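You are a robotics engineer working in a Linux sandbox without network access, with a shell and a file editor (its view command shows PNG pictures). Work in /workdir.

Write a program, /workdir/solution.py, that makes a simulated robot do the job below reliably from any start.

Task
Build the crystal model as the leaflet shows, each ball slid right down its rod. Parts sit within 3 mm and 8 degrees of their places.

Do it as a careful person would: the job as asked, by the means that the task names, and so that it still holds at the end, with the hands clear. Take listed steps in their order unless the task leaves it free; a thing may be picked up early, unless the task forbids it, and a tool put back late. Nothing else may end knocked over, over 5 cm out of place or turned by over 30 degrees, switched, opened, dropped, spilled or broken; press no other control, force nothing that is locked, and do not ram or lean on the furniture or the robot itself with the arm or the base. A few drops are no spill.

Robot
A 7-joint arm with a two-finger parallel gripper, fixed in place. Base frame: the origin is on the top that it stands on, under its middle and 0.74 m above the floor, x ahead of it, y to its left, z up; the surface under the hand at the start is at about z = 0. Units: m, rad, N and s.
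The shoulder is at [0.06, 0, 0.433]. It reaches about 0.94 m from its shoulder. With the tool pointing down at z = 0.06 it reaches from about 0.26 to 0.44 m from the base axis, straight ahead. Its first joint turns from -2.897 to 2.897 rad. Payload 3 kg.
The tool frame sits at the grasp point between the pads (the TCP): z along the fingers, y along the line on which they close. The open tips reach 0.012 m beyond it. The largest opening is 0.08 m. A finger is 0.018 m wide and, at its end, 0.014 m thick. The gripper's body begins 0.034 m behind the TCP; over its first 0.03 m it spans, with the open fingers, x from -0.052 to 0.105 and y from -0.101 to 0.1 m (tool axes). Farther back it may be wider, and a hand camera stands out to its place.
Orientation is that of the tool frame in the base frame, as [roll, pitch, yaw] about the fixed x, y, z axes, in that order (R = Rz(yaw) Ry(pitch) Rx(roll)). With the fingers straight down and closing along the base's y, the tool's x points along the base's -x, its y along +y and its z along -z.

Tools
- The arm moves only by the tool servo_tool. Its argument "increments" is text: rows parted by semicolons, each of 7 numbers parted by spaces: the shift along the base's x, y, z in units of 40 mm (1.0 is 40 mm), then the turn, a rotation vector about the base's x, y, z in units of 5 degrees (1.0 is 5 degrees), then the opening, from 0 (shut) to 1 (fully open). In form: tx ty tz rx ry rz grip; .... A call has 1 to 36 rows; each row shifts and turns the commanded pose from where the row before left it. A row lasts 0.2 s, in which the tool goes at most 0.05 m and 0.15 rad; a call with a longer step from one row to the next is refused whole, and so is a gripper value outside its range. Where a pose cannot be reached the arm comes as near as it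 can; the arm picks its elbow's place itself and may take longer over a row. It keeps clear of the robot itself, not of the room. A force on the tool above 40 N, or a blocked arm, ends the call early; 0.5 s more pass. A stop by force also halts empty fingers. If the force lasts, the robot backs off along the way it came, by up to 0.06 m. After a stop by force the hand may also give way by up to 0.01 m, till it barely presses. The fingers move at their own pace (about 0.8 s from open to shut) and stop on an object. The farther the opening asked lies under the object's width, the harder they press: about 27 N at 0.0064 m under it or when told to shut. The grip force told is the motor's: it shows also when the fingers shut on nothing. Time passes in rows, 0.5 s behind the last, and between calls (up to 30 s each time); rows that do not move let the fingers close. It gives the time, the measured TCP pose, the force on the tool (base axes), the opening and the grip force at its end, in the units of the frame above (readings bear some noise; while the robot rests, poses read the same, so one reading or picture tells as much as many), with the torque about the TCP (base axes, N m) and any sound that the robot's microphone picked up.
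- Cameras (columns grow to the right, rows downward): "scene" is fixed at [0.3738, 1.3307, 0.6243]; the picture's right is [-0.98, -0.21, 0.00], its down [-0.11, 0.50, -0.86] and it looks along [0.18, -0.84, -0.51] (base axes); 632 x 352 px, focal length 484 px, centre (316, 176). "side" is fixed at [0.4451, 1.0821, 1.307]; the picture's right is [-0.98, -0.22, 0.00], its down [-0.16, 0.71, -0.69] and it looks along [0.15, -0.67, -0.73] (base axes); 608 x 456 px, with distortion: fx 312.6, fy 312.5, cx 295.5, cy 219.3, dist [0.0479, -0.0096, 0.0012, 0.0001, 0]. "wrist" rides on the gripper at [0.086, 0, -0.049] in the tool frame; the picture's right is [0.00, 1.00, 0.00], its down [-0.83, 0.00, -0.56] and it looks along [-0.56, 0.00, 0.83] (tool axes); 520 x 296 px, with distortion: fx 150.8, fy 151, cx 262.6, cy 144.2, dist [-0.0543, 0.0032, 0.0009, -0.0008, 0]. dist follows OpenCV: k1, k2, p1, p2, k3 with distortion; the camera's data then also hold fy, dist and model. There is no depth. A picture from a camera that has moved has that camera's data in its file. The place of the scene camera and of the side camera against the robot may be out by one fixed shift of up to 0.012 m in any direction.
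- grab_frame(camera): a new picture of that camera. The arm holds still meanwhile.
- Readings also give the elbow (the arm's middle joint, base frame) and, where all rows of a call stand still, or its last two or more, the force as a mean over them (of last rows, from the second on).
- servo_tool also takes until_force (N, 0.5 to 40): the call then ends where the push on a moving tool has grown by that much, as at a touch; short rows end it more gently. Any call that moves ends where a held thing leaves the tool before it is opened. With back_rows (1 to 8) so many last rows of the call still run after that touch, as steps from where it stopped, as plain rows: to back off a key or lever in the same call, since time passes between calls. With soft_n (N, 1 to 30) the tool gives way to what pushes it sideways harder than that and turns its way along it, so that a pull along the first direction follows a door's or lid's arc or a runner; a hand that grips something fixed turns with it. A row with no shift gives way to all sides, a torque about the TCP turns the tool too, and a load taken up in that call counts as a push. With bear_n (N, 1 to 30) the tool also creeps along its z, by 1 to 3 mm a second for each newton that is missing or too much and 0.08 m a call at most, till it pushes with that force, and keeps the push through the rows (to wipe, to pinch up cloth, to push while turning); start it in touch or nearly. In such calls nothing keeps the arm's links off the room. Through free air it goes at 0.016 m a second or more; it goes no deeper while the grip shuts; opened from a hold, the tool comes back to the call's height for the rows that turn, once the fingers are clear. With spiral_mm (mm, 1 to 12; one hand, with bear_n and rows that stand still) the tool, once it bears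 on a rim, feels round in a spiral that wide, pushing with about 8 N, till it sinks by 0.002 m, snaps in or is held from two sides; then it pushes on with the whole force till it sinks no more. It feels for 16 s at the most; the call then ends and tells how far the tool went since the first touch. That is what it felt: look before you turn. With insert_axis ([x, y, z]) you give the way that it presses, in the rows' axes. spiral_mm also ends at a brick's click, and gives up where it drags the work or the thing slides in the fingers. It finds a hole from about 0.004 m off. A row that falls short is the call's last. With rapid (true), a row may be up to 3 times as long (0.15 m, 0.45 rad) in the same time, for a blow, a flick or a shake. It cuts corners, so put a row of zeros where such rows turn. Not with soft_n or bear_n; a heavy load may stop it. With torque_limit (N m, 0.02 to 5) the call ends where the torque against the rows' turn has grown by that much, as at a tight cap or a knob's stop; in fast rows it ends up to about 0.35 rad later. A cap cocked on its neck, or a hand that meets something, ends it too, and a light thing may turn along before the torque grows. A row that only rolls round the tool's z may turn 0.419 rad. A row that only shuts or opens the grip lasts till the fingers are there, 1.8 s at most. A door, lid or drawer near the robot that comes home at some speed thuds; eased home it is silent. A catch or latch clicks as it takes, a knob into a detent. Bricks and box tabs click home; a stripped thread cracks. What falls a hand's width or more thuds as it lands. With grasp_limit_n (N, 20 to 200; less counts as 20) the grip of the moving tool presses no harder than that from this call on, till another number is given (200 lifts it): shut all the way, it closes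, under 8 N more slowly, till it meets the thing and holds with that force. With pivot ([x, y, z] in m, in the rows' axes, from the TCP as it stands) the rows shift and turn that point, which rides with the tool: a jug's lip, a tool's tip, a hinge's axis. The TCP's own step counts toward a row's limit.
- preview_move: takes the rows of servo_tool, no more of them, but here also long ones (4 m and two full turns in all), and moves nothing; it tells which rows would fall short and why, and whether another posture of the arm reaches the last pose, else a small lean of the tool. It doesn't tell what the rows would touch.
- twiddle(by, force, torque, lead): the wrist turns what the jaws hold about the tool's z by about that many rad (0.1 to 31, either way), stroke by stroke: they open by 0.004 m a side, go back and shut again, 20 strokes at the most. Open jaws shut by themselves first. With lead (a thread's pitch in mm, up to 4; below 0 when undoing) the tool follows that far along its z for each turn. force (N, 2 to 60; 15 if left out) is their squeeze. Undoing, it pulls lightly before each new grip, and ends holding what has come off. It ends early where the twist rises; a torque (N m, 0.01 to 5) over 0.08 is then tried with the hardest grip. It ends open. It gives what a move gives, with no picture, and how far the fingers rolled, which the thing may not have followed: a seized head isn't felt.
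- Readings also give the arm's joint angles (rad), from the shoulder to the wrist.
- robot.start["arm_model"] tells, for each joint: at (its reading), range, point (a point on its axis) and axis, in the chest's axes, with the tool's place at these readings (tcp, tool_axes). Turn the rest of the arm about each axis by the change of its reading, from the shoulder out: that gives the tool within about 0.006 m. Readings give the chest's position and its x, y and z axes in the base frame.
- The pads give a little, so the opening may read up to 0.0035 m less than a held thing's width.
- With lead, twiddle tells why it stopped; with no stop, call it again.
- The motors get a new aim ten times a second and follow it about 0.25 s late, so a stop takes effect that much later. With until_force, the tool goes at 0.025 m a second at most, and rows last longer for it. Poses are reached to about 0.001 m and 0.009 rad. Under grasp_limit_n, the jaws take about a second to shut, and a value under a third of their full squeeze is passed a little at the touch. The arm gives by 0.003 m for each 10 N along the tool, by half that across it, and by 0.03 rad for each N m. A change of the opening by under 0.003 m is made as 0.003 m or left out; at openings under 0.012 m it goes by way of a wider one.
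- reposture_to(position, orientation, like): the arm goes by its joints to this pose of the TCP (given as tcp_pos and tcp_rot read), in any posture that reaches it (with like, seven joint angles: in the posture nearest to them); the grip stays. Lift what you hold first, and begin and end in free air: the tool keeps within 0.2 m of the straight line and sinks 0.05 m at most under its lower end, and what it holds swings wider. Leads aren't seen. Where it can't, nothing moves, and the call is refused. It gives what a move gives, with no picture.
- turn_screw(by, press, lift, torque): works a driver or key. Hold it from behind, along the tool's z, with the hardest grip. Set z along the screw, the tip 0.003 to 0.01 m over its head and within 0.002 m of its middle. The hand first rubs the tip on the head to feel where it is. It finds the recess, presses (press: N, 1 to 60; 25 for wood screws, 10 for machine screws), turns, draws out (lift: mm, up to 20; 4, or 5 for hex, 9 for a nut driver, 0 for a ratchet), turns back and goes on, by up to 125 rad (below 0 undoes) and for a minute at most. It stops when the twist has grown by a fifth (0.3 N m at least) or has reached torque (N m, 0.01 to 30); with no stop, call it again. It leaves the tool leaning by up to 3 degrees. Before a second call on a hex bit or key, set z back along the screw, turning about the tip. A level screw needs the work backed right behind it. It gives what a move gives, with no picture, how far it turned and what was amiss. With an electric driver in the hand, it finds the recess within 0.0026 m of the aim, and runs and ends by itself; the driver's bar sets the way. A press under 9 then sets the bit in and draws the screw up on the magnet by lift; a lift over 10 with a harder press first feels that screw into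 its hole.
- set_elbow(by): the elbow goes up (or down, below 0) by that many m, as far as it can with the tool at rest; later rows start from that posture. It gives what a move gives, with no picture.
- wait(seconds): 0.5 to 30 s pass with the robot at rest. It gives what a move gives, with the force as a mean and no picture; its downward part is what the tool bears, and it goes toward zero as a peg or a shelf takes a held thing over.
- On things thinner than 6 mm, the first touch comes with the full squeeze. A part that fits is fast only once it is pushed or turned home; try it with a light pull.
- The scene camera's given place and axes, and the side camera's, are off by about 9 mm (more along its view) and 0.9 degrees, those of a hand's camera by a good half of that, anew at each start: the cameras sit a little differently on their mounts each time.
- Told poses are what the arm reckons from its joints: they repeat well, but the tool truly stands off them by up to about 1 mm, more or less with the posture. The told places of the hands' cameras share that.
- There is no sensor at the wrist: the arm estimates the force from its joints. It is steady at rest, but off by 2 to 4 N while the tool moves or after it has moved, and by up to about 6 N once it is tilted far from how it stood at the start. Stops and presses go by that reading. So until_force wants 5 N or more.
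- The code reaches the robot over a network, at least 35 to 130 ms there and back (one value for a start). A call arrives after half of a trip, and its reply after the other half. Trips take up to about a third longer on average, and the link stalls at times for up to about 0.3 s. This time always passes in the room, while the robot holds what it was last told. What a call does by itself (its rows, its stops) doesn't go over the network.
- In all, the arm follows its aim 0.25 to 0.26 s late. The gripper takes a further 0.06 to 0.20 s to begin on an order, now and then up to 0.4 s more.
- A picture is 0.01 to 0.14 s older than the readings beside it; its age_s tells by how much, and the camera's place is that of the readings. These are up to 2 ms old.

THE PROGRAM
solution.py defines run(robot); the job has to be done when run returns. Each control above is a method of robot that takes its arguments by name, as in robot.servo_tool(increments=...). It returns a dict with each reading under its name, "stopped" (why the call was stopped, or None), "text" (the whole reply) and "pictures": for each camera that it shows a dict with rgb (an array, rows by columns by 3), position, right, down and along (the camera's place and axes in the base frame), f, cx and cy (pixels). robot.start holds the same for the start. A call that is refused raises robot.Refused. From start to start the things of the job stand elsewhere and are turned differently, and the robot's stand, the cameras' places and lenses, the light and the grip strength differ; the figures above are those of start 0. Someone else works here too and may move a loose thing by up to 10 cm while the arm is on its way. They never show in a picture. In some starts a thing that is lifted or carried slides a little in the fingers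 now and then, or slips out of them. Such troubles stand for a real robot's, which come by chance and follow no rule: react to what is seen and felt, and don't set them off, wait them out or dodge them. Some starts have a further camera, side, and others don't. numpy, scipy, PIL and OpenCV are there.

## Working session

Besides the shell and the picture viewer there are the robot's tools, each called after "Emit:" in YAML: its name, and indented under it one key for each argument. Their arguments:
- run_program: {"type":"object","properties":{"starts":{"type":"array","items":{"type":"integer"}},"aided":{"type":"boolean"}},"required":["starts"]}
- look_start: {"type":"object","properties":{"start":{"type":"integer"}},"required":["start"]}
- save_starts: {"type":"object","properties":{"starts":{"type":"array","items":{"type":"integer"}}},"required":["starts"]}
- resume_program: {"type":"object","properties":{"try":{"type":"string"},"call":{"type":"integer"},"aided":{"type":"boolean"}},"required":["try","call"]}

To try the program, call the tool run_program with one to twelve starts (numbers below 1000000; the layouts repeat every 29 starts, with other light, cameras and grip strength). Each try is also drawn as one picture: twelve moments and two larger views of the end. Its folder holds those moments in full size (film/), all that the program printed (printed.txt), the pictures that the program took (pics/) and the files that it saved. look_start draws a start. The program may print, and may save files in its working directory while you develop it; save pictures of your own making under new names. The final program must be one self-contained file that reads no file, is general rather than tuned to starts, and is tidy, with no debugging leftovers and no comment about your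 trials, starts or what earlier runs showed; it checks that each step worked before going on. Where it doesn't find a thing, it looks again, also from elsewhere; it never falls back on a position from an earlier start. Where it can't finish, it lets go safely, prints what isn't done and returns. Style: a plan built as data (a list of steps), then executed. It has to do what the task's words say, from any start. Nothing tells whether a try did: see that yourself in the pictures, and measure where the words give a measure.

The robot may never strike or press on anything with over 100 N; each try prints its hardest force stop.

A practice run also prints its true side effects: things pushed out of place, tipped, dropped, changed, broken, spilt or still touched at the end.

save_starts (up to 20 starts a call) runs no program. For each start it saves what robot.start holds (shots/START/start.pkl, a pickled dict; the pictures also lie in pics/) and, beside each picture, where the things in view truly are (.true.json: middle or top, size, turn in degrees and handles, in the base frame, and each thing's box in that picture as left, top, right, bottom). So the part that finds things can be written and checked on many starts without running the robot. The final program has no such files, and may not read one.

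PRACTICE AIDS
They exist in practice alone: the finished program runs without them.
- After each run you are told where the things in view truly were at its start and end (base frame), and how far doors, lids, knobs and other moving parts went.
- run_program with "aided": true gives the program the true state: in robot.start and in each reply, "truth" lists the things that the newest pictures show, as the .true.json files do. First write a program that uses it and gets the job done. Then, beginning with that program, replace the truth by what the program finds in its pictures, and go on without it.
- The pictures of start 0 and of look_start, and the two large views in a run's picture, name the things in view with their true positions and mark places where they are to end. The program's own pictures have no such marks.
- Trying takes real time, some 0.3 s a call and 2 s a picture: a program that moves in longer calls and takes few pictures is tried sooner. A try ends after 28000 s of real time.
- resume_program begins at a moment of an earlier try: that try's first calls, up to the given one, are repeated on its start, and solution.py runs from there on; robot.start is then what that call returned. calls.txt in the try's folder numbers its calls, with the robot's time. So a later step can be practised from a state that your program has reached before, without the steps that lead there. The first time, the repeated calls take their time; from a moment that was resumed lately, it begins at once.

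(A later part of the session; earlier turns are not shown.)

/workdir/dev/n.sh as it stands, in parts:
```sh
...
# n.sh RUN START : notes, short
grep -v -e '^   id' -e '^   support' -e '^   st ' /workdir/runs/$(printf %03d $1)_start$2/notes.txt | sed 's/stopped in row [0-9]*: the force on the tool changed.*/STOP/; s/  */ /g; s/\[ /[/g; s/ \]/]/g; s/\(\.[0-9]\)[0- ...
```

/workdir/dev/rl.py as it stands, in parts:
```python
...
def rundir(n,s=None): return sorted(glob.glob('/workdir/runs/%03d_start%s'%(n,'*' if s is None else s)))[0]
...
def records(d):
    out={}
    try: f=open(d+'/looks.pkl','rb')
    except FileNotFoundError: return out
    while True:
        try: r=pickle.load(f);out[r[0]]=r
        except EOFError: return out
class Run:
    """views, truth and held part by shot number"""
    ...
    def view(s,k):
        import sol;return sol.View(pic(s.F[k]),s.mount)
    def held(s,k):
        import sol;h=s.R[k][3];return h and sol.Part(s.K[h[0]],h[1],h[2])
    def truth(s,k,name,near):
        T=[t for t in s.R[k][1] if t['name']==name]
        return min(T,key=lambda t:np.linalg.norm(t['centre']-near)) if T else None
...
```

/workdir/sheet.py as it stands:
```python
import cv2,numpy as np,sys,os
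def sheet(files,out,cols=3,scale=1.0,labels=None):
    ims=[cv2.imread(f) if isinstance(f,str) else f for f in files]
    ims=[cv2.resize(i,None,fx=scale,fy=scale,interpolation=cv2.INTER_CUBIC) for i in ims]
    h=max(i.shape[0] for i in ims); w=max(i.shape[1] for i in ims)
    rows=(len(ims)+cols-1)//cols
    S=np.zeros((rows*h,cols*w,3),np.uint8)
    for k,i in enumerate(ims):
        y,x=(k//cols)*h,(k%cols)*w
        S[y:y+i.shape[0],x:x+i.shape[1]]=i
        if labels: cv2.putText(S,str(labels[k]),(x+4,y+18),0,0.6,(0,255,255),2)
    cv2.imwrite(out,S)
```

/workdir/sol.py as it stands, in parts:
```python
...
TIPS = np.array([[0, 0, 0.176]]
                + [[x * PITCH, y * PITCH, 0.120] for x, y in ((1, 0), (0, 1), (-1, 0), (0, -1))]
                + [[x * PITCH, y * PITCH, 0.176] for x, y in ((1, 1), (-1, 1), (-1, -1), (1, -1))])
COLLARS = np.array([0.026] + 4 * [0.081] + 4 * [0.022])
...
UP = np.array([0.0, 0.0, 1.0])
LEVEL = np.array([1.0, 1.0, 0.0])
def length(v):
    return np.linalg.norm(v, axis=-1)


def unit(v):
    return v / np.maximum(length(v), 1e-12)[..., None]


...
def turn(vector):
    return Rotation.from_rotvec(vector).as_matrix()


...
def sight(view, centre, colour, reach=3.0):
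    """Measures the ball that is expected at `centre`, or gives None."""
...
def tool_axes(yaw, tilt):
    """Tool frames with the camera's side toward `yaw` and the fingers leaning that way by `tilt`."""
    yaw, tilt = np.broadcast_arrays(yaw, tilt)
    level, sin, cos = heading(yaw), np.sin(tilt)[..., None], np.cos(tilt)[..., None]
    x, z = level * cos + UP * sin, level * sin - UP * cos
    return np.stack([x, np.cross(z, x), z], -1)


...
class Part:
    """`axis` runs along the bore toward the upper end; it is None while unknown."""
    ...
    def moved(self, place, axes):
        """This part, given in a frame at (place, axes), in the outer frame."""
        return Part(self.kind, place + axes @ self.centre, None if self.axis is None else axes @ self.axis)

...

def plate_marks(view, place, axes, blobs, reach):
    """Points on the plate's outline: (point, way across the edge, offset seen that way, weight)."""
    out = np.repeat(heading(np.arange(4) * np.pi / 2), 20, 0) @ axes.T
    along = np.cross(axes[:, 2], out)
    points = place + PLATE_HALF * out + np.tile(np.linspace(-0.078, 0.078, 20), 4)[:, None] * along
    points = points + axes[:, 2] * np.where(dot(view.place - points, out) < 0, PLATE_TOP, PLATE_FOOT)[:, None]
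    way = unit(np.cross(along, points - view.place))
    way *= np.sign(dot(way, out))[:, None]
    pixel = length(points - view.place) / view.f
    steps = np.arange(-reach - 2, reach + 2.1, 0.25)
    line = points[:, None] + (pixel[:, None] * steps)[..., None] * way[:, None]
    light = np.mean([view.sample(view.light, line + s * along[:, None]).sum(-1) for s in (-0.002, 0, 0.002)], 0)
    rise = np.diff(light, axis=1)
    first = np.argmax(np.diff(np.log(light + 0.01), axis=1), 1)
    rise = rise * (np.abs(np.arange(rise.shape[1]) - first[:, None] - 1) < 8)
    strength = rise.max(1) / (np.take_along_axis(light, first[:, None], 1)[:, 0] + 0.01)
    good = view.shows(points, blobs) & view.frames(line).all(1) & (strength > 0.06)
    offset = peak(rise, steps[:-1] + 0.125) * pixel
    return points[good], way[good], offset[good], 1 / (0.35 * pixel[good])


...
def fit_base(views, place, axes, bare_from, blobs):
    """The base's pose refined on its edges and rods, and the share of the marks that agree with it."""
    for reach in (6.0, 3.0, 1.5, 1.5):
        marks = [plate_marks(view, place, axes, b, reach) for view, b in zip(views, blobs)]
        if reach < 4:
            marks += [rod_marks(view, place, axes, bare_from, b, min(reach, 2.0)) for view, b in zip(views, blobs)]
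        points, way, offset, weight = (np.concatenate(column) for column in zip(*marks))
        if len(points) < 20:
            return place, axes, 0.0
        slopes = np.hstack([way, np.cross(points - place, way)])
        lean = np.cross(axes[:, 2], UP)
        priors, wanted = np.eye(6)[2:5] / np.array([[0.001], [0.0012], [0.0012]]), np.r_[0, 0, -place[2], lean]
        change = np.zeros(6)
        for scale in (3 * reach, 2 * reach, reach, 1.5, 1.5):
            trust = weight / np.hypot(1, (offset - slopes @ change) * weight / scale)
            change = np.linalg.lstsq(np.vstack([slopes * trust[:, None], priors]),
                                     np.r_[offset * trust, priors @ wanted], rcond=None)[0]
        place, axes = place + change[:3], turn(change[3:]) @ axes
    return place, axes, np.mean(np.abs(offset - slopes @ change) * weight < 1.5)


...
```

View /tmp/a.png

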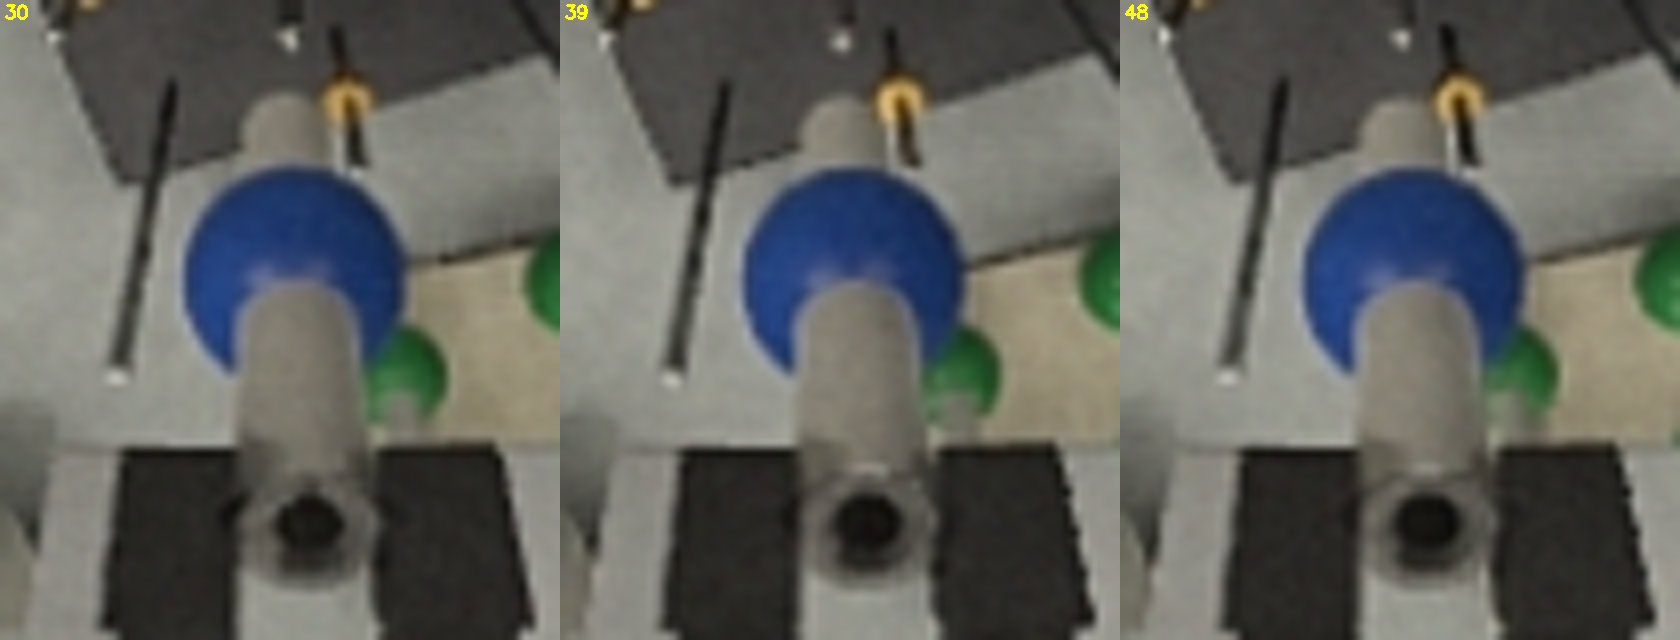

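```bash
cd /workdir && for d in runs/010_start* runs/008_start2; do echo == $d; [ -f $d/notes.txt ] && grep -n -e 'TROUBLE' -e 'left the tool' -e '^pick' -e '^shift' -e SOUND $d/notes.txt | sed 's/stopped in row [0-9]*: the force on the tool changed.*/STOP/' | awk '/^[0-9]*:pick/{n++; printf "P"; next}{print ""; print substr($0,1,170)}'; echo; [ -f $d/notes.txt ] && python - <<E
import re
for l in open('$d/notes.txt'):
    m=re.search(r'moved \[([^\]]*)\]',l)
    if m:
        v=[float(x) for x in m.group(1).split()]
        if sum(x*x for x in v)>9: print('   MOVED',l[:170].strip())
E
done
```

```text
== runs/010_start0
PPPPPPPPPPPP
251:TROUBLE the fingers met something beside the plain green ball stopped in row 5: the arm was blocked; the commanded pose is now the measured one 0.045 398.900 # 87
P
263:TROUBLE the fingers met something beside the plain green ball stopped in row 4: the arm was blocked (forearm on something outside); the commanded pose is now the meas
P
275:TROUBLE the fingers met something beside the plain green ball stopped in row 5: the arm was blocked (forearm on something outside); the commanded pose is now the meas
P
287:TROUBLE the fingers met something beside the plain green ball stopped in row 4: the arm was blocked (forearm on something outside); the commanded pose is now the meas
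P
299:TROUBLE the fingers met something beside the plain green ball stopped in row 4: the arm was blocked (forearm on something outside); the commanded pose is now the meas
P
311:TROUBLE the fingers met something beside the plain green ball stopped in row 5: the arm was blocked (forearm on something outside); the commanded pose is now the meas

== runs/010_start1
PPPP
205:TROUBLE the part wouldn't go on its rod None 0.029 232.600 # 62

284:TROUBLE the part wouldn't go on its rod None 0.029 317.800 # 87
PPPPPPPPPPP
601:TROUBLE the part wouldn't go on its rod None 0.034 752.000 # 189

   MOVED held [2.4038 1.4434 3.894 ] moved [2.6482 1.5552 0.0988] lean [0.1 0.2] true err [-1.1  0.4  0.2] tilt 0 # 12
   MOVED held [2.398  1.4512 3.408 ] moved [ 2.6512  1.6854 -0.8228] lean [ 0.  -0.2] true err [-0.1  0.8 -0.8] tilt 0 # 157
   MOVED held [2.4826 1.4625 4.9401] moved [ 2.6279  1.4597 -0.2779] lean [ 0.2 -0. ] true err [-0.7 -0.2 -1. ] tilt 0 # 173
== runs/010_start13
PP
61:    got 0.000 [-1.2  0.5 -1.2] stopped in row 4: the held thing left the tool; the commanded pose is now the measured one

63:TROUBLE the two-stemmed blue ball has slipped None 0.000 105.000 # 24

81:shift two-stemmed blue ball [0.4075 0.6393 0.0203] [-0.6334 -0.1621  0.7566] 0.483 [0.2021 0.6579 0.075 ] [39.     -1.8331]

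85:TROUBLE the two-stemmed blue ball wasn't caught None 0.027 200.400 # 38

103:shift two-stemmed blue ball [0.4033 0.6397 0.0209] [ 0.8554 -0.2054  0.4756] 0.768 [0.2547 0.6166 0.0313] [0. 0.]

106:TROUBLE the fingers met something beside the two-stemmed blue ball STOP

124:shift two-stemmed blue ball [0.4034 0.6396 0.0212] [ 0.8525 -0.2809  0.4409] 0.768 [0.2909 0.5859 0.0303] [5. 5.]

127:TROUBLE the fingers met something beside the two-stemmed blue ball STOP

145:shift two-stemmed blue ball [0.4034 0.6398 0.0211] [ 0.8554 -0.2054  0.4756] 0.768 [0.2544 0.6165 0.0313] [5. 5.]

148:TROUBLE the fingers met something beside the two-stemmed blue ball STOP

166:shift two-stemmed blue ball [0.4029 0.6398 0.0212] [ 0.7976 -0.3873  0.4623] 0.735 [0.2666 0.5284 0.0737] [-6. 49.]

170:TROUBLE the two-stemmed blue ball wasn't caught None 0.027 558.600 # 94

== runs/010_start23
P
21:TROUBLE the arm was stopped on its way the held thing left the tool; the commanded pose is now the measured one 0.000 52.600 # 11
P
39:TROUBLE the fingers met something beside the red ball STOP
P
57:TROUBLE the fingers met something beside the red ball STOP
P
145:TROUBLE the part wouldn't go on its rod None 0.028 240.900 # 58
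PPPPP
324:shift red ball [0.6431 0.514  0.014 ] [-0.6157 -0.7682  0.1751] 0.713 [0.5955 0.4558 0.0176] [-21.  49.]
PPPPPPPPP
   MOVED held [-1.424  -0.9797  7.8274] moved [-1.4496 -0.6409  3.6775] lean [0.1 0.1] true err [-0.6 -1.6  0. ] tilt 3 # 166
== runs/010_start24
PP
86:TROUBLE the two-stemmed blue ball has slipped None 0.012 133.000 # 30

100:TROUBLE the two-stemmed blue ball has slipped None 0.011 175.300 # 39

114:TROUBLE the two-stemmed blue ball has slipped None 0.011 220.900 # 48

== runs/010_start3
PPPPPPP
225:TROUBLE the way up was blocked stopped in row 5: the held thing left the tool; the commanded pose is now the measured one 0.000 325.100 # 75
P
309:TROUBLE the part wouldn't go on its rod None 0.027 458.800 # 106

385:TROUBLE the part wouldn't go on its rod None 0.027 540.200 # 131

461:TROUBLE the part wouldn't go on its rod None 0.027 623.600 # 156

470:TROUBLE the arm was stopped on its way the held thing left the tool; the commanded pose is now the measured one 0.000 660.000 # 164
P
481:shift red ball [0.1906 0.6292 0.0141] [0. 0. 1.] 0.744 [0.308  0.5557 0.0183] [35. 35.]

485:TROUBLE the fingers met something beside the red ball STOP

== runs/010_start4

== runs/010_start5
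P
72:TROUBLE no two-stemmed blue ball is in sight None 0.040 97.200 # 25

85:TROUBLE no two-stemmed blue ball is in sight None 0.040 125.900 # 33

98:TROUBLE no two-stemmed blue ball is in sight None 0.040 162.000 # 41

111:TROUBLE no two-stemmed blue ball is in sight None 0.040 198.600 # 49

124:TROUBLE no two-stemmed blue ball is in sight None 0.040 233.800 # 57

137:TROUBLE no two-stemmed blue ball is in sight None 0.040 269.700 # 65

== runs/008_start2
PPPPPP
126:TROUBLE the red ball isn't where it was None 0.040 253.600 # 53
P
167:shift red ball [0.7363 0.3467 0.0235] [ 0.5844 -0.1136  0.8035] 0.800 [0.6146 0.3559 0.0183] [-1.     35.5381]
PP
246:TROUBLE the part wouldn't go on its rod None 0.012 562.900 # 106
PPP
334:TROUBLE the fingers met something beside the long-stemmed green ball STOP
P
399:TROUBLE the part wouldn't go on its rod None 0.012 874.900 # 175
PPPP
```

```bash
cd /workdir && cat > /tmp/t.py <<'E'
import sys;sys.path.insert(0,'/workdir/dev')
from rl import *
for n,s in [(10,0),(10,1),(10,3),(10,23),(10,24),(10,13)]:
    R=records(rundir(n,s));last=None
    for k in sorted(R):
        for t in R[k][1]:
            if 'base' in t['name']:
                v=(tuple(t['centre']),t.get('turn'),t.get('tilt'))
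                if v!=last: print(s,k,v) 
                last=v
print(R[5][1][0]); print({t['name'] for t in R[1][1]+R[3][1]})
E
python /tmp/t.py | head -50; tail -5 runs/010_start3/calls.txt | cut -c1-300
```

```text
0 1 ((0.557, 0.416, 0.088), None, 0)
1 1 ((0.7, -0.01, 0.088), None, 0)
3 1 ((0.504, 0.504, 0.088), None, 0)
23 1 ((0.633, 0.168, 0.088), None, 0)
24 1 ((0.705, 0.091, 0.088), None, 0)
13 1 ((0.47, 0.484, 0.088), None, 0)
{'name': 'crystal model base', 'centre': [0.47, 0.484, 0.088], 'size': [0.17, 0.17, 0.176], 'yaw': -49.0, 'tilt': 0, 'foot_top_z': [0.0, 0.176]}
{'red ball', 'plain green ball', 'two-stemmed blue ball', 'long-stemmed green ball', 'crystal model base'}
617 771.3 s wait
618 771.4 s grab_frame
619 773.5 s reposture_to
620 774.6 s wait
621 774.7 s grab_frame
```

```bash
cd /workdir && cat > dev/t_thr.py <<'E'
import sys;sys.path.insert(0,'/workdir/dev')
from rl import *
import sol
from sol import *
np.set_printoptions(precision=2,suppress=True,linewidth=200)
def attempts(n,s):
    """(shot after the push, over, in, force)"""
    out=[];pend=None;high=None;want=False
    for l in open(rundir(n,s)+'/notes.txt'):
        V=[np.array(x.split(),float) for x in re.findall(r'\[([-0-9. e]*)\]',l)] if l.startswith(('    over','    in')) else None
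        if l.startswith('  rod'): want=True
        if l.startswith('    over'): over=V[0]
        elif l.startswith('    in'): pend=(over,V[0],V[1])
        elif l.startswith('   held'):
            k=int(l.split('#')[-1])
            if want: high=k;want=False
            if pend: out.append((k,high)+pend);pend=None
    return out
def setting(r,k):
    T=r.R[k][1];B=[t for t in T if 'base' in t['name']][0]
    place=np.array(B['centre'])*LEVEL;axes=turn(np.radians(B['yaw'])*UP)
    tips=place+TIPS@axes.T;bare=COLLARS.copy();blobs=[]
    h=r.held(k);v=r.view(k);hc=h.moved(v.tool_place,v.tool_axes).centre
    for t in T:
        if t['name'] in r.K:
            K=r.K[t['name']];c=np.array(t['centre'])-(K.above-K.below)/2*UP
            if length(c-hc)<0.012: continue
            blobs.append(Part(K,c,UP).blobs());d=length((tips-c)*LEVEL)
            if d.min()<.005: bare[d.argmin()]=max(bare[d.argmin()],c[2]+K.above)
    return place,axes,bare,np.concatenate(blobs+[np.zeros((0,4))]),int(length((tips-hc)*LEVEL).argmin())
def seen_held(r,k):
    v=r.view(k);h=r.held(k);g=h.moved(v.tool_place,v.tool_axes)
    s=sight(v,g.centre,h.kind.colour)
    return v,(s and Part(h.kind,s.centre,g.axis)),s
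def level_frame(v):
    x=unit(v.tool_axes[:,0]*LEVEL);return np.array([x,np.cross(x,UP)])
if __name__=='__main__':
  for n,s in [(10,0),(10,1),(10,3),(10,23),(10,24),(10,13)]:
    r=Run(n,s);print('start',s)
    for k,high,over,inn,F in attempts(n,s):
        if inn[2]>-8 or r.held(k).kind.stemmed: continue
        v,p,sg=seen_held(r,k)
        place,axes,bare,blobs,rod=setting(r,k)
        row=[]
        for ks in ([high,k-1],[k]):
            vs=[r.view(j) for j in ks]
            pl,ax,ag=fit_base(vs,place,axes,bare,[np.concatenate([blobs,r.held(j).moved(w.tool_place,w.tool_axes).blobs()]) for j,w in zip(ks,vs)])
            row.append(level_frame(v)@(p.centre-pl-ax@TIPS[rod])*1000)
        print(k,p.kind.name[0],rod,*row,'shift',level_frame(v)@(inn-over),'F',level_frame(v)@F,'held',r.held(k).centre*1000, round(sg.support,2))
E
python dev/t_thr.py
```

```text
start 0
14 r 0 [0.9  1.04] [0.62 0.61] shift [-0.4 -0.1] F [0.99 0.81] held [-0.48 -0.04  4.4 ] 0.69
36 r 0 [-0.2  -0.61] [-0.07 -0.71] shift [-0.4 -0.9] F [ 1.6 -0.6] held [-0.17 -0.11  2.65] 0.88
42 r 4 [0.99 0.2 ] [0.74 0.16] shift [-1.04  0.21] F [-2.41 -1.62] held [-0.9  -0.17  3.04] 0.73
48 r 1 [0.08 0.73] [0.19 0.46] shift [-0.68 -0.63] F [-1.12 -0.65] held [-0.07  0.03  3.34] 0.72
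54 r 2 [-0.23  0.52] [-0.22  0.59] shift [0.17 0.1 ] F [-0.44  1.94] held [-0.39 -0.15  4.13] 0.58
60 r 3 [-0.08  0.48] [0.3  0.31] shift [ 0.54 -0.47] F [-1.2   0.61] held [-0.13 -0.13  3.95] 0.64
start 1
22 r 0 [ 0.2 -0.5] [ 0.17 -0.54] shift [0.5  2.52] F [0.03 3.4 ] held [2.46 1.43 3.72] 0.86
42 r 0 [-0.41 -0.37] [-0.32 -0.53] shift [0.2  2.56] F [0.74 3.73] held [0.49 1.34 3.51] 0.78
104 r 1 [-0.92 -0.04] [-1.06 -0.19] shift [1.96 1.08] F [ 5.08 -1.43] held [2.03 1.46 3.05] 0.69
110 r 3 [ 0.33 -0.46] [ 0.29 -0.45] shift [0.28 0.03] F [-2.13 -2.39] held [1.8  1.37 4.72] 0.72
116 r 4 [ 0.01 -0.32] [ 0.19 -0.18] shift [-0.6   0.37] F [-0.91 -1.72] held [1.84 1.46 4.28] 0.75
123 r 2 [-0.24 -0.17] [-0.63 -0.41] shift [1.49 1.06] F [4.81 5.65] held [2.35 1.44 3.72] 0.75
153 p 8 [-0.93  0.22] [-0.68  0.47] shift [0.21 0.07] F [ 1.56 -1.41] held [0.75 1.39 4.38] 0.86
163 p 7 [ 1.4  -0.56] [ 1.38 -0.52] shift [-0.28  1.41] F [-1.27  0.56] held [2.4  1.45 3.37] 0.75
169 p 5 [-0.85 -0.42] [-1.05 -0.37] shift [0.81 0.43] F [0.77 1.71] held [0.5  1.4  4.04] 0.83
204 p 6 [-0.35 -0.65] [-0.22 -0.67] shift [-0.02  1.36] F [0.14 4.91] held [2.89 1.39 4.34] 0.89
start 3
22 r 0 [ 0.16 -0.85] [-0.08 -0.4 ] shift [0.4 0.1] F [0.21 1.9 ] held [0.76 1.23 3.76] 0.8
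42 r 0 [-0.41 -1.67] [-0.52 -1.47] shift [-0.87 -0.74] F [-2.16  1.41] held [-0.39  1.22  3.11] 0.78
56 r 4 [-0.34 -0.78] [-0.28 -0.65] shift [0.34 0.5 ] F [-0.21  1.2 ] held [0.67 1.25 3.44] 0.8
62 r 2 [-0.11 -0.61] [-0.22 -0.47] shift [-0.27 -0.1 ] F [-0.8  -0.29] held [0.38 1.35 3.92] 0.5
68 r 3 [-0.9  -0.32] [-0.79 -0.21] shift [-0.08  0.12] F [1.05 0.22] held [0.03 1.12 2.85] 0.89
start 23
69 r 0 [-1.3 -0.1] [-1.4   0.17] shift [-0.09 -0.2 ] F [-0.24 -1.51] held [-0.4  -1.11  2.62] 0.81
91 r 0 [-1.16  1.01] [-0.92  0.77] shift [ 1.16 -1.49] F [ 2.45 -0.58] held [-0.79 -1.1   3.67] 0.78
103 r 1 [0.48 0.43] [0.45 0.37] shift [-0.77 -1.29] F [-1.38 -2.69] held [ 0.35 -1.13  3.56] 0.88
109 r 3 [-0.94  0.35] [-0.92  0.36] shift [ 0.21 -0.09] F [-0.77 -0.79] held [-1.52 -1.09  4.04] 0.7
115 r 4 [0.11 0.74] [0.4  0.68] shift [-0.86 -0.64] F [-1.9  -1.02] held [-0.21 -1.01  3.7 ] 0.88
132 r 2 [-0.28  0.21] [-0.31  0.28] shift [0.06 0.44] F [-0.3   0.45] held [-0.81 -1.11  4.22] 0.81
162 p 7 [-0.24  0.16] [0.05 0.31] shift [-1.28 -0.41] F [-3.86 -0.07] held [ 0.97 -1.12  4.48] 0.84
178 p 8 [0.51 0.45] [0.54 0.45] shift [-0.02 -0.45] F [-0.76 -0.95] held [-1.51 -1.05  7.74] 0.83
184 p 6 [-0.79  0.44] [-0.99  0.53] shift [-0.31  0.06] F [-0.13 -0.62] held [ 0.61 -1.13  4.47] 0.81
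200 p 5 [-0.19  0.53] [0.21 0.57] shift [-0.07  0.12] F [-1.6   1.36] held [ 0.51 -1.06  4.19] 0.81
start 24
26 r 0 [-0.7  -0.66] [-0.9  -0.69] shift [1.8  1.09] F [1.6  1.19] held [1.51 0.7  3.45] 0.8
start 13
20 r 0 [-1.75 -0.48] [-1.88 -0.46] shift [-1.14 -1.45] F [-1.77 -2.98] held [ 0.53 -0.21  4.64] 0.83
```

```bash
cd /workdir && cat > /tmp/t2.py <<'E'
import sys;sys.path.insert(0,'/workdir/dev')
from t_thr import *
import inspect
src=inspect.getsource(sol.fit_base)
def variant(sz,st,pw=1):
    g=dict(vars(sol));exec(src.replace('[[0.001], [0.0012], [0.0012]]',f'[[{sz}],[{st}],[{st}]]'),g)
    pm=sol.plate_marks
    def p2(*a):
        o=pm(*a);return o[:3]+(o[3]*pw,)
    g['plate_marks']=p2
    return g['fit_base']
V=[variant(.001,.0012),variant(.01,.02),variant(.003,.02,0.3)]
for n,s in [(10,0),(10,1),(10,3),(10,23),(10,24),(10,13)]:
    r=Run(n,s);print('start',s)
    for k,high,over,inn,F in attempts(n,s):
        if inn[2]>-8 or r.held(k).kind.stemmed: continue
        v,p,sg=seen_held(r,k)
        place,axes,bare,blobs,rod=setting(r,k)
        row=[]
        for fb in V:
            ks=[high,k-1]
            vs=[r.view(j) for j in ks]
            pl,ax,ag=fb(vs,place,axes,bare,[np.concatenate([blobs,r.held(j).moved(w.tool_place,w.tool_axes).blobs()]) for j,w in zip(ks,vs)])
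            row.append(level_frame(v)@(p.centre-pl-ax@TIPS[rod])*1000)
        print(k,p.kind.name[0],rod,*row,'z %.1f'%(pl[2]*1000),'lean',level_frame(v)@ax[:,2]*1000,round(ag,2))
E
python /tmp/t2.py
```

```text
start 0
14 r 0 [0.9  1.04] [0.98 0.92] [0.88 0.9 ] z -0.3 lean [0.16 2.42] 0.92
36 r 0 [-0.2  -0.61] [-0.1  -0.81] [-0.18 -0.74] z -0.2 lean [-0.22  2.51] 0.89
42 r 4 [0.99 0.2 ] [0.91 0.15] [0.95 0.13] z -0.6 lean [2.97 1.02] 0.92
48 r 1 [0.08 0.73] [0.07 0.71] [0.11 0.69] z -0.3 lean [-0.71  0.53] 0.97
54 r 2 [-0.23  0.52] [-0.23  0.52] [-0.26  0.49] z -0.2 lean [ 0.93 -2.06] 0.96
60 r 3 [-0.08  0.48] [-0.11  0.51] [-0.13  0.54] z -0.1 lean [ 0.2  -0.86] 0.97
start 1
22 r 0 [ 0.2 -0.5] [ 0.26 -0.6 ] [ 0.16 -0.58] z -1.2 lean [0.04 1.58] 0.96
42 r 0 [-0.41 -0.37] [-0.34 -0.47] [-0.39 -0.45] z -1.0 lean [-1.57  3.39] 0.95
104 r 1 [-0.92 -0.04] [-0.98 -0.06] [-0.91 -0.08] z -0.9 lean [1.86 0.48] 0.94
110 r 3 [ 0.33 -0.46] [ 0.36 -0.46] [ 0.43 -0.46] z -1.3 lean [-0.22 -1.02] 0.95
116 r 4 [ 0.01 -0.32] [ 0.07 -0.35] [ 0.1  -0.37] z -1.1 lean [-1.02  2.22] 0.96
123 r 2 [-0.24 -0.17] [-0.26 -0.16] [-0.24 -0.15] z -1.1 lean [2.91 3.04] 0.97
153 p 8 [-0.93  0.22] [-0.93  0.3 ] [-0.92  0.31] z -1.1 lean [-0.7  -2.47] 0.95
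163 p 7 [ 1.4  -0.56] [ 1.58 -0.56] [ 1.58 -0.56] z -1.2 lean [-2.62  0.03] 0.94
169 p 5 [-0.85 -0.42] [-0.81 -0.4 ] [-0.81 -0.4 ] z -1.2 lean [ 0.45 -1.13] 0.95
204 p 6 [-0.35 -0.65] [ 1.18 -0.92] [-1.56 -0.7 ] z -1.3 lean [5.82 6.24] 0.95
start 3
22 r 0 [ 0.16 -0.85] [ 0.2 -0.9] [ 0.07 -0.86] z -0.9 lean [2.25 0.55] 0.93
42 r 0 [-0.41 -1.67] [-0.38 -1.76] [-0.42 -1.75] z -0.4 lean [-0.36  2.12] 0.85
56 r 4 [-0.34 -0.78] [-0.36 -0.8 ] [-0.37 -0.81] z -0.7 lean [ 1.35 -0.09] 0.93
62 r 2 [-0.11 -0.61] [-0.11 -0.63] [-0.19 -0.67] z -0.2 lean [-0.74  0.5 ] 0.93
68 r 3 [-0.9  -0.32] [-0.93 -0.34] [-0.84 -0.37] z -0.8 lean [ 1.84 -1.49] 0.94
start 23
69 r 0 [-1.3 -0.1] [-1.61 -2.38] [-2.19 -4.87] z -0.6 lean [ 4.37 20.08] 0.81
91 r 0 [-1.16  1.01] [-1.02  1.05] [-1.07  1.3 ] z -0.5 lean [-2.44 -3.1 ] 0.94
103 r 1 [0.48 0.43] [0.46 0.45] [0.52 0.46] z -0.9 lean [0.92 1.32] 0.93
109 r 3 [-0.94  0.35] [-0.96  0.37] [-0.94  0.41] z -0.7 lean [0.55 0.48] 0.94
115 r 4 [0.11 0.74] [0.1  0.73] [0.09 0.7 ] z -1.1 lean [-2.18  1.5 ] 0.88
132 r 2 [-0.28  0.21] [-0.28  0.22] [-0.28  0.19] z -0.5 lean [ 1.18 -1.98] 0.93
162 p 7 [-0.24  0.16] [-0.23  0.13] [-0.2   0.12] z -0.7 lean [-1.61  0.9 ] 0.98
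178 p 8 [0.51 0.45] [0.5  0.45] [0.39 0.43] z -0.8 lean [0.83 0.44] 0.94
184 p 6 [-0.79  0.44] [-0.74  0.42] [-0.6   0.41] z -0.7 lean [-1.3  2.4] 0.97
200 p 5 [-0.19  0.53] [-0.55  0.49] [-0.51  0.5 ] z -0.7 lean [3.28 1.61] 0.96
start 24
26 r 0 [-0.7  -0.66] [-0.67 -0.68] [-0.77 -0.59] z -0.5 lean [ 1.75 -0.37] 0.95
start 13
20 r 0 [-1.75 -0.48] [-1.76 -0.54] [-1.87 -0.61] z 0.4 lean [2.92 3.11] 0.94
```

```bash
cd /workdir && cat > /tmp/t2.py <<'E'
import sys;sys.path.insert(0,'/workdir/dev')
from t_thr import *
for n,s,lo,hi in [(10,24,0,30),(10,1,0,45),(10,23,0,95),(10,3,0,60)]:
    r=Run(n,s);print('start',s)
    for k,high,over,inn,F in attempts(n,s):
        if r.held(k).kind.stemmed or not lo<k<hi: continue
        v,p,sg=seen_held(r,k)
        if not p: continue
        place,axes,bare,blobs,rod=setting(r,k)
        ks=[high,k-1]
        vs=[r.view(j) for j in ks]
        pl,ax,ag=fit_base(vs,place,axes,bare,[np.concatenate([blobs,r.held(j).moved(w.tool_place,w.tool_axes).blobs()]) for j,w in zip(ks,vs)])
        L=level_frame(v);t=r.truth(k,p.kind.name,p.centre)
        print(k,rod,'off',L@(p.centre-pl-ax@TIPS[rod])*1000,'assumed mouth',L@(p.mouth-p.centre)*1000,'tilt',t['tilt'],'sunk %.1f'%-inn[2],'shift',L@(inn-over),'F',L@F,F[2],'tooltilt %.0f'%np.degrees(np.arcsin(v.tool_axes[2,0])))
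E
python /tmp/t2.py
```

```text
start 24
14 0 off [-0.84 -0.72] assumed mouth [ 0.03 -0.01] tilt 3 sunk 4.7 shift [1.1 0.1] F [3.3  0.01] 0.6 tooltilt 10
16 0 off [-1.8 -0.4] assumed mouth [ 0.03 -0.01] tilt 3 sunk 2.3 shift [ 1.1 -0.3] F [1.4 0.1] 2.3 tooltilt 10
18 0 off [-1.14 -0.21] assumed mouth [0.79 0.28] tilt 4 sunk 3.9 shift [1.9 1.1] F [4.3 0.5] 0.7 tooltilt 11
20 0 off [-5.2  -2.08] assumed mouth [0.62 0.27] tilt 4 sunk -0.4 shift [ 0.1 -0.1] F [ 0.7 -1.5] 1.8 tooltilt 10
22 0 off [-1.44 -0.07] assumed mouth [0.76 0.26] tilt 5 sunk 4.6 shift [ 1.  -0.2] F [ 4.3 -0.2] 0.8 tooltilt 10
24 0 off [-2.7  -1.69] assumed mouth [0.77 0.34] tilt 5 sunk 1.7 shift [2.1 0.9] F [1.9 0.1] 1.4 tooltilt 10
26 0 off [-0.7  -0.66] assumed mouth [0.66 0.35] tilt 5 sunk 8.6 shift [1.8  1.09] F [1.6  1.19] -0.4 tooltilt 10
start 1
14 0 off [ 0.14 -0.4 ] assumed mouth [-0.01  0.05] tilt 0 sunk 6.1 shift [-0.01  1.88] F [-1.07  2.92] -1.0 tooltilt 15
16 0 off [-0.05 -3.66] assumed mouth [-0.01  0.03] tilt 1 sunk -1.0 shift [0.07 0.63] F [-0.84 -1.81] 1.2 tooltilt 15
18 0 off [ 0.6  -1.13] assumed mouth [-0.01  0.05] tilt 2 sunk 2.1 shift [-0.38  0.84] F [-1.75  3.12] 0.3 tooltilt 15
20 0 off [-1.13 -1.76] assumed mouth [-0.01  0.05] tilt 1 sunk 0.1 shift [-0.26  1.11] F [-0.81  0.15] 1.4 tooltilt 15
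22 0 off [ 0.2 -0.5] assumed mouth [-0.01  0.05] tilt 1 sunk 10.0 shift [0.5  2.52] F [0.03 3.4 ] 0.0 tooltilt 15
34 0 off [ 0.34 -1.03] assumed mouth [0.02 0.06] tilt 1 sunk 1.9 shift [0.13 1.7 ] F [-0.46  3.3 ] -0.5 tooltilt 15
36 0 off [-0.54 -2.32] assumed mouth [0.03 0.13] tilt 1 sunk 0.6 shift [0.01 1.21] F [-2.51  2.92] 1.1 tooltilt 15
38 0 off [ 0.66 -1.98] assumed mouth [-0.04  0.  ] tilt 1 sunk 0.8 shift [-0.13  1.38] F [-1.94  2.  ] -1.9 tooltilt 15
40 0 off [-0.61 -2.42] assumed mouth [-0.02  0.09] tilt 3 sunk 0.5 shift [-0.26  1.33] F [-1.94  2.  ] 0.6 tooltilt 15
42 0 off [-0.41 -0.37] assumed mouth [0.04 0.05] tilt 3 sunk 10.9 shift [0.2  2.56] F [0.74 3.73] 4.4 tooltilt 15
start 23
44 0 off [0.98 1.18] assumed mouth [0.03 0.  ] tilt 6 sunk 3.4 shift [-0.2 -1.3] F [ 1.1 -2.5] -1.2 tooltilt 5
46 0 off [1.58 3.98] assumed mouth [-0.03  0.03] tilt 2 sunk -0.7 shift [ 0.5 -0.3] F [0.7 1. ] -1.6 tooltilt 10
48 0 off [1.32 1.68] assumed mouth [-0.03  0.02] tilt 7 sunk 2.5 shift [-0.1 -1.3] F [ 0.4 -0.3] -2.8 tooltilt 10
50 0 off [-0.28  3.92] assumed mouth [0.05 0.05] tilt 9 sunk -0.5 shift [-0.1 -0. ] F [-0.82  0.57] -1.3 tooltilt 26
52 0 off [0.11 2.81] assumed mouth [ 0.03 -0.03] tilt 11 sunk -0.7 shift [-0.58 -0.52] F [-0.68 -0.43] -0.5 tooltilt 31
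54 0 off [0.42 2.2 ] assumed mouth [ 0.02 -0.03] tilt 9 sunk -0.5 shift [ 0.02 -0.5 ] F [0.18 0.51] 0.1 tooltilt 31
56 0 off [2.73 2.91] assumed mouth [ 0.02 -0.03] tilt 4 sunk -0.2 shift [0.4  0.02] F [ 0.72 -0.47] -1.1 tooltilt 31
58 0 off [-1.49  0.84] assumed mouth [ 0.02 -0.03] tilt 8 sunk 4.4 shift [-0.62 -1.93] F [-0.89 -2.64] -1.8 tooltilt 35
69 0 off [-1.3 -0.1] assumed mouth [0.89 0.17] tilt 10 sunk 11.8 shift [-0.09 -0.2 ] F [-0.24 -1.51] 0.9 tooltilt 38
81 0 off [-0.45  1.36] assumed mouth [0.05 0.01] tilt 1 sunk 4.0 shift [ 0.46 -0.49] F [-0.28  2.13] -1.7 tooltilt 20
83 0 off [-1.34  2.29] assumed mouth [0.06 0.01] tilt 2 sunk 2.6 shift [ 0.33 -0.55] F [0.83 2.25] -2.0 tooltilt 20
85 0 off [0.55 2.65] assumed mouth [0.05 0.01] tilt 2 sunk 2.0 shift [-0.03 -0.09] F [-0.75  0.28] -2.0 tooltilt 20
87 0 off [-1.41  1.76] assumed mouth [0.06 0.  ] tilt 5 sunk 3.8 shift [ 0.53 -0.3 ] F [ 0.41 -0.04] -1.3 tooltilt 20
89 0 off [-1.05  3.04] assumed mouth [ 0.68 -0.4 ] tilt 5 sunk 2.1 shift [ 0.73 -0.91] F [-0.24 -0.66] -0.7 tooltilt 20
91 0 off [-1.16  1.01] assumed mouth [ 0.68 -0.38] tilt 7 sunk 12.4 shift [ 1.16 -1.49] F [ 2.45 -0.58] -0.1 tooltilt 20
start 3
14 0 off [ 0.24 -1.37] assumed mouth [-0.    0.05] tilt 2 sunk 2.4 shift [-0.2  0.8] F [-0.31  3.  ] 1.4 tooltilt 10
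16 0 off [ 0.75 -2.14] assumed mouth [-0.03  0.02] tilt 3 sunk 1.1 shift [0.4 0.5] F [0.2 0.5] 0.4 tooltilt 14
18 0 off [ 0.83 -2.21] assumed mouth [-0.03  0.02] tilt 4 sunk 1.5 shift [-0.3  0.2] F [-0.02  2.4 ] 0.7 tooltilt 14
20 0 off [-0.75 -1.37] assumed mouth [ 0.02 -0.01] tilt 2 sunk 2.3 shift [0.2 0.5] F [-0.1  0.6] 0.4 tooltilt 18
22 0 off [ 0.16 -0.85] assumed mouth [ 0.02 -0.01] tilt 2 sunk 12.6 shift [0.4 0.1] F [0.21 1.9 ] 1.7 tooltilt 18
34 0 off [ 0.5  -1.03] assumed mouth [-0.04  0.07] tilt 3 sunk 3.0 shift [0.6 0.6] F [0.49 1.3 ] 0.9 tooltilt 15
36 0 off [-0.85 -2.48] assumed mouth [0.05 0.  ] tilt 9 sunk 1.7 shift [-0.41  0.29] F [-0.45  1.79] 2.6 tooltilt 26
38 0 off [ 0.86 -2.15] assumed mouth [-0.02  0.04] tilt 15 sunk -1.1 shift [ 0.11 -0.2 ] F [-0.58  1.88] 2.6 tooltilt 33
40 0 off [-1.23 -2.19] assumed mouth [-0.02  0.04] tilt 12 sunk 3.5 shift [-0.79 -0.23] F [0.09 2.51] 1.7 tooltilt 33
42 0 off [-0.41 -1.67] assumed mouth [-0.04  0.02] tilt 10 sunk 8.9 shift [-0.87 -0.74] F [-2.16  1.41] 1.1 tooltilt 33
48 4 off [-0.21 -1.72] assumed mouth [-0.02  0.05] tilt 1 sunk 0.1 shift [-0.01  0.45] F [-1.35  1.84] 1.1 tooltilt 5
50 4 off [-0.8  -1.79] assumed mouth [-0.02  0.04] tilt 1 sunk 0.3 shift [-0.38  0.62] F [-0.87  2.17] 1.7 tooltilt 5
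52 4 off [ 0.68 -1.89] assumed mouth [-0.01  0.05] tilt 1 sunk -0.3 shift [-0.63  0.07] F [-0.19  0.31] 1.4 tooltilt 5
54 4 off [-0.28 -1.93] assumed mouth [-0.01  0.05] tilt 1 sunk -0.2 shift [0.39 0.37] F [0.45 1.44] 1.0 tooltilt 5
56 4 off [-0.34 -0.78] assumed mouth [-0.01  0.04] tilt 1 sunk 12.3 shift [0.34 0.5 ] F [-0.21  1.2 ] 1.8 tooltilt 5
```

```bash
cd /workdir && sed -i "s/'sunk %.1f'%-inn\[2\],'shift'/'sunk %.1f'%-inn[2],'over',L@over,'in',L@inn,'shift'/" /tmp/t2.py && python /tmp/t2.py | cut -c1-135; sed -n 14,32p runs/010_start1/notes.txt | cut -c1-200
```

```text
start 24
14 0 off [-0.84 -0.72] assumed mouth [ 0.03 -0.01] tilt 3 sunk 4.7 over [-0.26 -0.12] in [ 0.84 -0.01] shift [1.1 0.1] F [3.3  0.01] 0.
16 0 off [-1.8 -0.4] assumed mouth [ 0.03 -0.01] tilt 3 sunk 2.3 over [-0.97  0.54] in [0.13 0.25] shift [ 1.1 -0.3] F [1.4 0.1] 2.3 to
18 0 off [-1.14 -0.21] assumed mouth [0.79 0.28] tilt 4 sunk 3.9 over [-1.61 -0.22] in [0.29 0.89] shift [1.9 1.1] F [4.3 0.5] 0.7 tool
20 0 off [-5.2  -2.08] assumed mouth [0.62 0.27] tilt 4 sunk -0.4 over [-1.66 -0.73] in [-1.56 -0.83] shift [ 0.1 -0.1] F [ 0.7 -1.5] 1
22 0 off [-1.44 -0.07] assumed mouth [0.76 0.26] tilt 5 sunk 4.6 over [0.09 0.12] in [ 1.09 -0.08] shift [ 1.  -0.2] F [ 4.3 -0.2] 0.8 
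24 0 off [-2.7  -1.69] assumed mouth [0.77 0.34] tilt 5 sunk 1.7 over [-2.14 -0.3 ] in [-0.04  0.6 ] shift [2.1 0.9] F [1.9 0.1] 1.4 to
26 0 off [-0.7  -0.66] assumed mouth [0.66 0.35] tilt 5 sunk 8.6 over [-1.73 -0.47] in [0.07 0.62] shift [1.8  1.09] F [1.6  1.19] -0.4
start 1
14 0 off [ 0.14 -0.4 ] assumed mouth [-0.01  0.05] tilt 0 sunk 6.1 over [ 0.05 -0.35] in [0.04 1.53] shift [-0.01  1.88] F [-1.07  2.92
16 0 off [-0.05 -3.66] assumed mouth [-0.01  0.03] tilt 1 sunk -1.0 over [-0.15 -2.35] in [-0.08 -1.72] shift [0.07 0.63] F [-0.84 -1.8
18 0 off [ 0.6  -1.13] assumed mouth [-0.01  0.05] tilt 2 sunk 2.1 over [0.31 0.1 ] in [-0.08  0.94] shift [-0.38  0.84] F [-1.75  3.12
20 0 off [-1.13 -1.76] assumed mouth [-0.01  0.05] tilt 1 sunk 0.1 over [ 0.31 -0.93] in [0.05 0.18] shift [-0.26  1.11] F [-0.81  0.15
22 0 off [ 0.2 -0.5] assumed mouth [-0.01  0.05] tilt 1 sunk 10.0 over [-0.41 -1.92] in [0.09 0.6 ] shift [0.5  2.52] F [0.03 3.4 ] 0.0
34 0 off [ 0.34 -1.03] assumed mouth [0.02 0.06] tilt 1 sunk 1.9 over [ 0.21 -0.5 ] in [0.33 1.21] shift [0.13 1.7 ] F [-0.46  3.3 ] -0
36 0 off [-0.54 -2.32] assumed mouth [0.03 0.13] tilt 1 sunk 0.6 over [-0.53 -1.54] in [-0.53 -0.33] shift [0.01 1.21] F [-2.51  2.92] 
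38 0 off [ 0.66 -1.98] assumed mouth [-0.04  0.  ] tilt 1 sunk 0.8 over [ 0.14 -1.11] in [0.01 0.27] shift [-0.13  1.38] F [-1.94  2.  
40 0 off [-0.61 -2.42] assumed mouth [-0.02  0.09] tilt 3 sunk 0.5 over [ 0.92 -1.67] in [ 0.66 -0.33] shift [-0.26  1.33] F [-1.94  2.
42 0 off [-0.41 -0.37] assumed mouth [0.04 0.05] tilt 3 sunk 10.9 over [-0.41 -1.92] in [-0.22  0.63] shift [0.2  2.56] F [0.74 3.73] 4
start 23
44 0 off [0.98 1.18] assumed mouth [0.03 0.  ] tilt 6 sunk 3.4 over [ 0.18 -0.19] in [-0.02 -1.49] shift [-0.2 -1.3] F [ 1.1 -2.5] -1.2
46 0 off [1.58 3.98] assumed mouth [-0.03  0.03] tilt 2 sunk -0.7 over [0.12 1.46] in [0.62 1.16] shift [ 0.5 -0.3] F [0.7 1. ] -1.6 to
48 0 off [1.32 1.68] assumed mouth [-0.03  0.02] tilt 7 sunk 2.5 over [-0.44  0.52] in [-0.53 -0.78] shift [-0.1 -1.3] F [ 0.4 -0.3] -2
50 0 off [-0.28  3.92] assumed mouth [0.05 0.05] tilt 9 sunk -0.5 over [0.34 1.26] in [0.24 1.25] shift [-0.1 -0. ] F [-0.82  0.57] -1.
52 0 off [0.11 2.81] assumed mouth [ 0.03 -0.03] tilt 11 sunk -0.7 over [ 0.32 -0.13] in [-0.26 -0.65] shift [-0.58 -0.52] F [-0.68 -0.
54 0 off [0.42 2.2 ] assumed mouth [ 0.02 -0.03] tilt 9 sunk -0.5 over [-0.06  0.97] in [-0.04  0.47] shift [ 0.02 -0.5 ] F [0.18 0.51]
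56 0 off [2.73 2.91] assumed mouth [ 0.02 -0.03] tilt 4 sunk -0.2 over [-0.4   0.11] in [-0.    0.12] shift [0.4  0.02] F [ 0.72 -0.47]
58 0 off [-1.49  0.84] assumed mouth [ 0.02 -0.03] tilt 8 sunk 4.4 over [0.39 0.11] in [-0.23 -1.82] shift [-0.62 -1.93] F [-0.89 -2.64
69 0 off [-1.3 -0.1] assumed mouth [0.89 0.17] tilt 10 sunk 11.8 over [0.12 0.18] in [ 0.03 -0.02] shift [-0.09 -0.2 ] F [-0.24 -1.51] 
81 0 off [-0.45  1.36] assumed mouth [0.05 0.01] tilt 1 sunk 4.0 over [ 0.01 -0.07] in [ 0.47 -0.56] shift [ 0.46 -0.49] F [-0.28  2.13
83 0 off [-1.34  2.29] assumed mouth [0.06 0.01] tilt 2 sunk 2.6 over [-0.92  0.67] in [-0.59  0.12] shift [ 0.33 -0.55] F [0.83 2.25] 
85 0 off [0.55 2.65] assumed mouth [0.05 0.01] tilt 2 sunk 2.0 over [0.13 0.51] in [0.1  0.41] shift [-0.03 -0.09] F [-0.75  0.28] -2.0
87 0 off [-1.41  1.76] assumed mouth [0.06 0.  ] tilt 5 sunk 3.8 over [-0.47 -0.18] in [ 0.06 -0.48] shift [ 0.53 -0.3 ] F [ 0.41 -0.04
89 0 off [-1.05  3.04] assumed mouth [ 0.68 -0.4 ] tilt 5 sunk 2.1 over [-0.28  0.53] in [ 0.45 -0.38] shift [ 0.73 -0.91] F [-0.24 -0.
91 0 off [-1.16  1.01] assumed mouth [ 0.68 -0.38] tilt 7 sunk 12.4 over [-0.85  1.06] in [ 0.31 -0.42] shift [ 1.16 -1.49] F [ 2.45 -0
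start 3
14 0 off [ 0.24 -1.37] assumed mouth [-0.    0.05] tilt 2 sunk 2.4 over [ 0.13 -0.2 ] in [-0.07  0.6 ] shift [-0.2  0.8] F [-0.31  3.  
16 0 off [ 0.75 -2.14] assumed mouth [-0.03  0.02] tilt 3 sunk 1.1 over [ 0.24 -0.98] in [ 0.63 -0.48] shift [0.4 0.5] F [0.2 0.5] 0.4 
18 0 off [ 0.83 -2.21] assumed mouth [-0.03  0.02] tilt 4 sunk 1.5 over [-0.1  -0.65] in [-0.41 -0.46] shift [-0.3  0.2] F [-0.02  2.4 
20 0 off [-0.75 -1.37] assumed mouth [ 0.02 -0.01] tilt 2 sunk 2.3 over [-0.02  0.03] in [0.18 0.53] shift [0.2 0.5] F [-0.1  0.6] 0.4 
22 0 off [ 0.16 -0.85] assumed mouth [ 0.02 -0.01] tilt 2 sunk 12.6 over [-0.12  0.09] in [0.28 0.19] shift [0.4 0.1] F [0.21 1.9 ] 1.7
34 0 off [ 0.5  -1.03] assumed mouth [-0.04  0.07] tilt 3 sunk 3.0 over [0.05 0.16] in [0.65 0.76] shift [0.6 0.6] F [0.49 1.3 ] 0.9 to
36 0 off [-0.85 -2.48] assumed mouth [0.05 0.  ] tilt 9 sunk 1.7 over [-0.37 -1.16] in [-0.78 -0.87] shift [-0.41  0.29] F [-0.45  1.79
38 0 off [ 0.86 -2.15] assumed mouth [-0.02  0.04] tilt 15 sunk -1.1 over [-0.28 -0.15] in [-0.17 -0.34] shift [ 0.11 -0.2 ] F [-0.58  
40 0 off [-1.23 -2.19] assumed mouth [-0.02  0.04] tilt 12 sunk 3.5 over [ 0.61 -0.02] in [-0.18 -0.26] shift [-0.79 -0.23] F [0.09 2.5
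42 0 off [-0.41 -1.67] assumed mouth [-0.04  0.02] tilt 10 sunk 8.9 over [0.44 0.34] in [-0.43 -0.4 ] shift [-0.87 -0.74] F [-2.16  1.4
48 4 off [-0.21 -1.72] assumed mouth [-0.02  0.05] tilt 1 sunk 0.1 over [-0.12 -0.41] in [-0.13  0.04] shift [-0.01  0.45] F [-1.35  1.
50 4 off [-0.8  -1.79] assumed mouth [-0.02  0.04] tilt 1 sunk 0.3 over [-0.25 -0.45] in [-0.63  0.17] shift [-0.38  0.62] F [-0.87  2.
52 4 off [ 0.68 -1.89] assumed mouth [-0.01  0.05] tilt 1 sunk -0.3 over [ 0.55 -0.31] in [-0.08 -0.24] shift [-0.63  0.07] F [-0.19  0
54 4 off [-0.28 -1.93] assumed mouth [-0.01  0.05] tilt 1 sunk -0.2 over [ 0.49 -0.56] in [ 0.88 -0.19] shift [0.39 0.37] F [0.45 1.44]
56 4 off [-0.34 -0.78] assumed mouth [-0.01  0.04] tilt 1 sunk 12.3 over [-0.28 -0.54] in [ 0.07 -0.04] shift [0.34 0.5 ] F [-0.21  1.2
pick red ball [0.7584 0.2904 0.0213] r 0.756 room 1.026 tilt 15.000 t 28.500
  low [ 0.0262  0.1247 -0.4691] [-0.3035  0.5215 -1.1323] [1.0, 0.95] # 11
     mouth 0.738 [1.8 0.1]
    true err [-1.7  1.6 -0.2] tilt 0
    at [ 0.0487 -0.2962 -0.1361] 
    got 0.029 [-0.6 -1.3 -1.2] 
  rod 0 2.363
     mouth 0.530 [ 1.1 -0.3]
   held [2.4038 1.4434 3.894 ] moved [2.6482 1.5552 0.0988] lean [0.1 0.2] true err [-1.1  0.4  0.2] tilt 0 # 12
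   base [ 0.1953 -0.4345 -0.4219] 0.933
     mouth 0.543 [ 1.1 -0.4]
   held [2.4167 1.4342 3.8922] moved [ 0.0129 -0.0092 -0.0017] lean [0.1 0.2] true err [-0.4  0.4 -0.5] tilt 0 # 13
   base [-0.0165 -0.0943  0.1315] 0.939
    over [-0.2968  0.1958  3.2668]
    in [ 1.4032 -0.6042 -6.1332] [ 2.2 -2.2 -1. ] stopped in row 6: the force on the tool changed by as much as was asked; the commanded pose now lies on the row's line, as far along as the tool got
     mouth 0.541 [ 0.9 -0.7]
   held [2.4382 1.5151 3.9187] moved [0.0215 0.0809 0.0265] lean [ 0.  -0.2] true err [-0.8  0.7 -0.5] tilt 0 # 14
    RETRY
     mouth 0.537 [ 0.9 -0.2]
```

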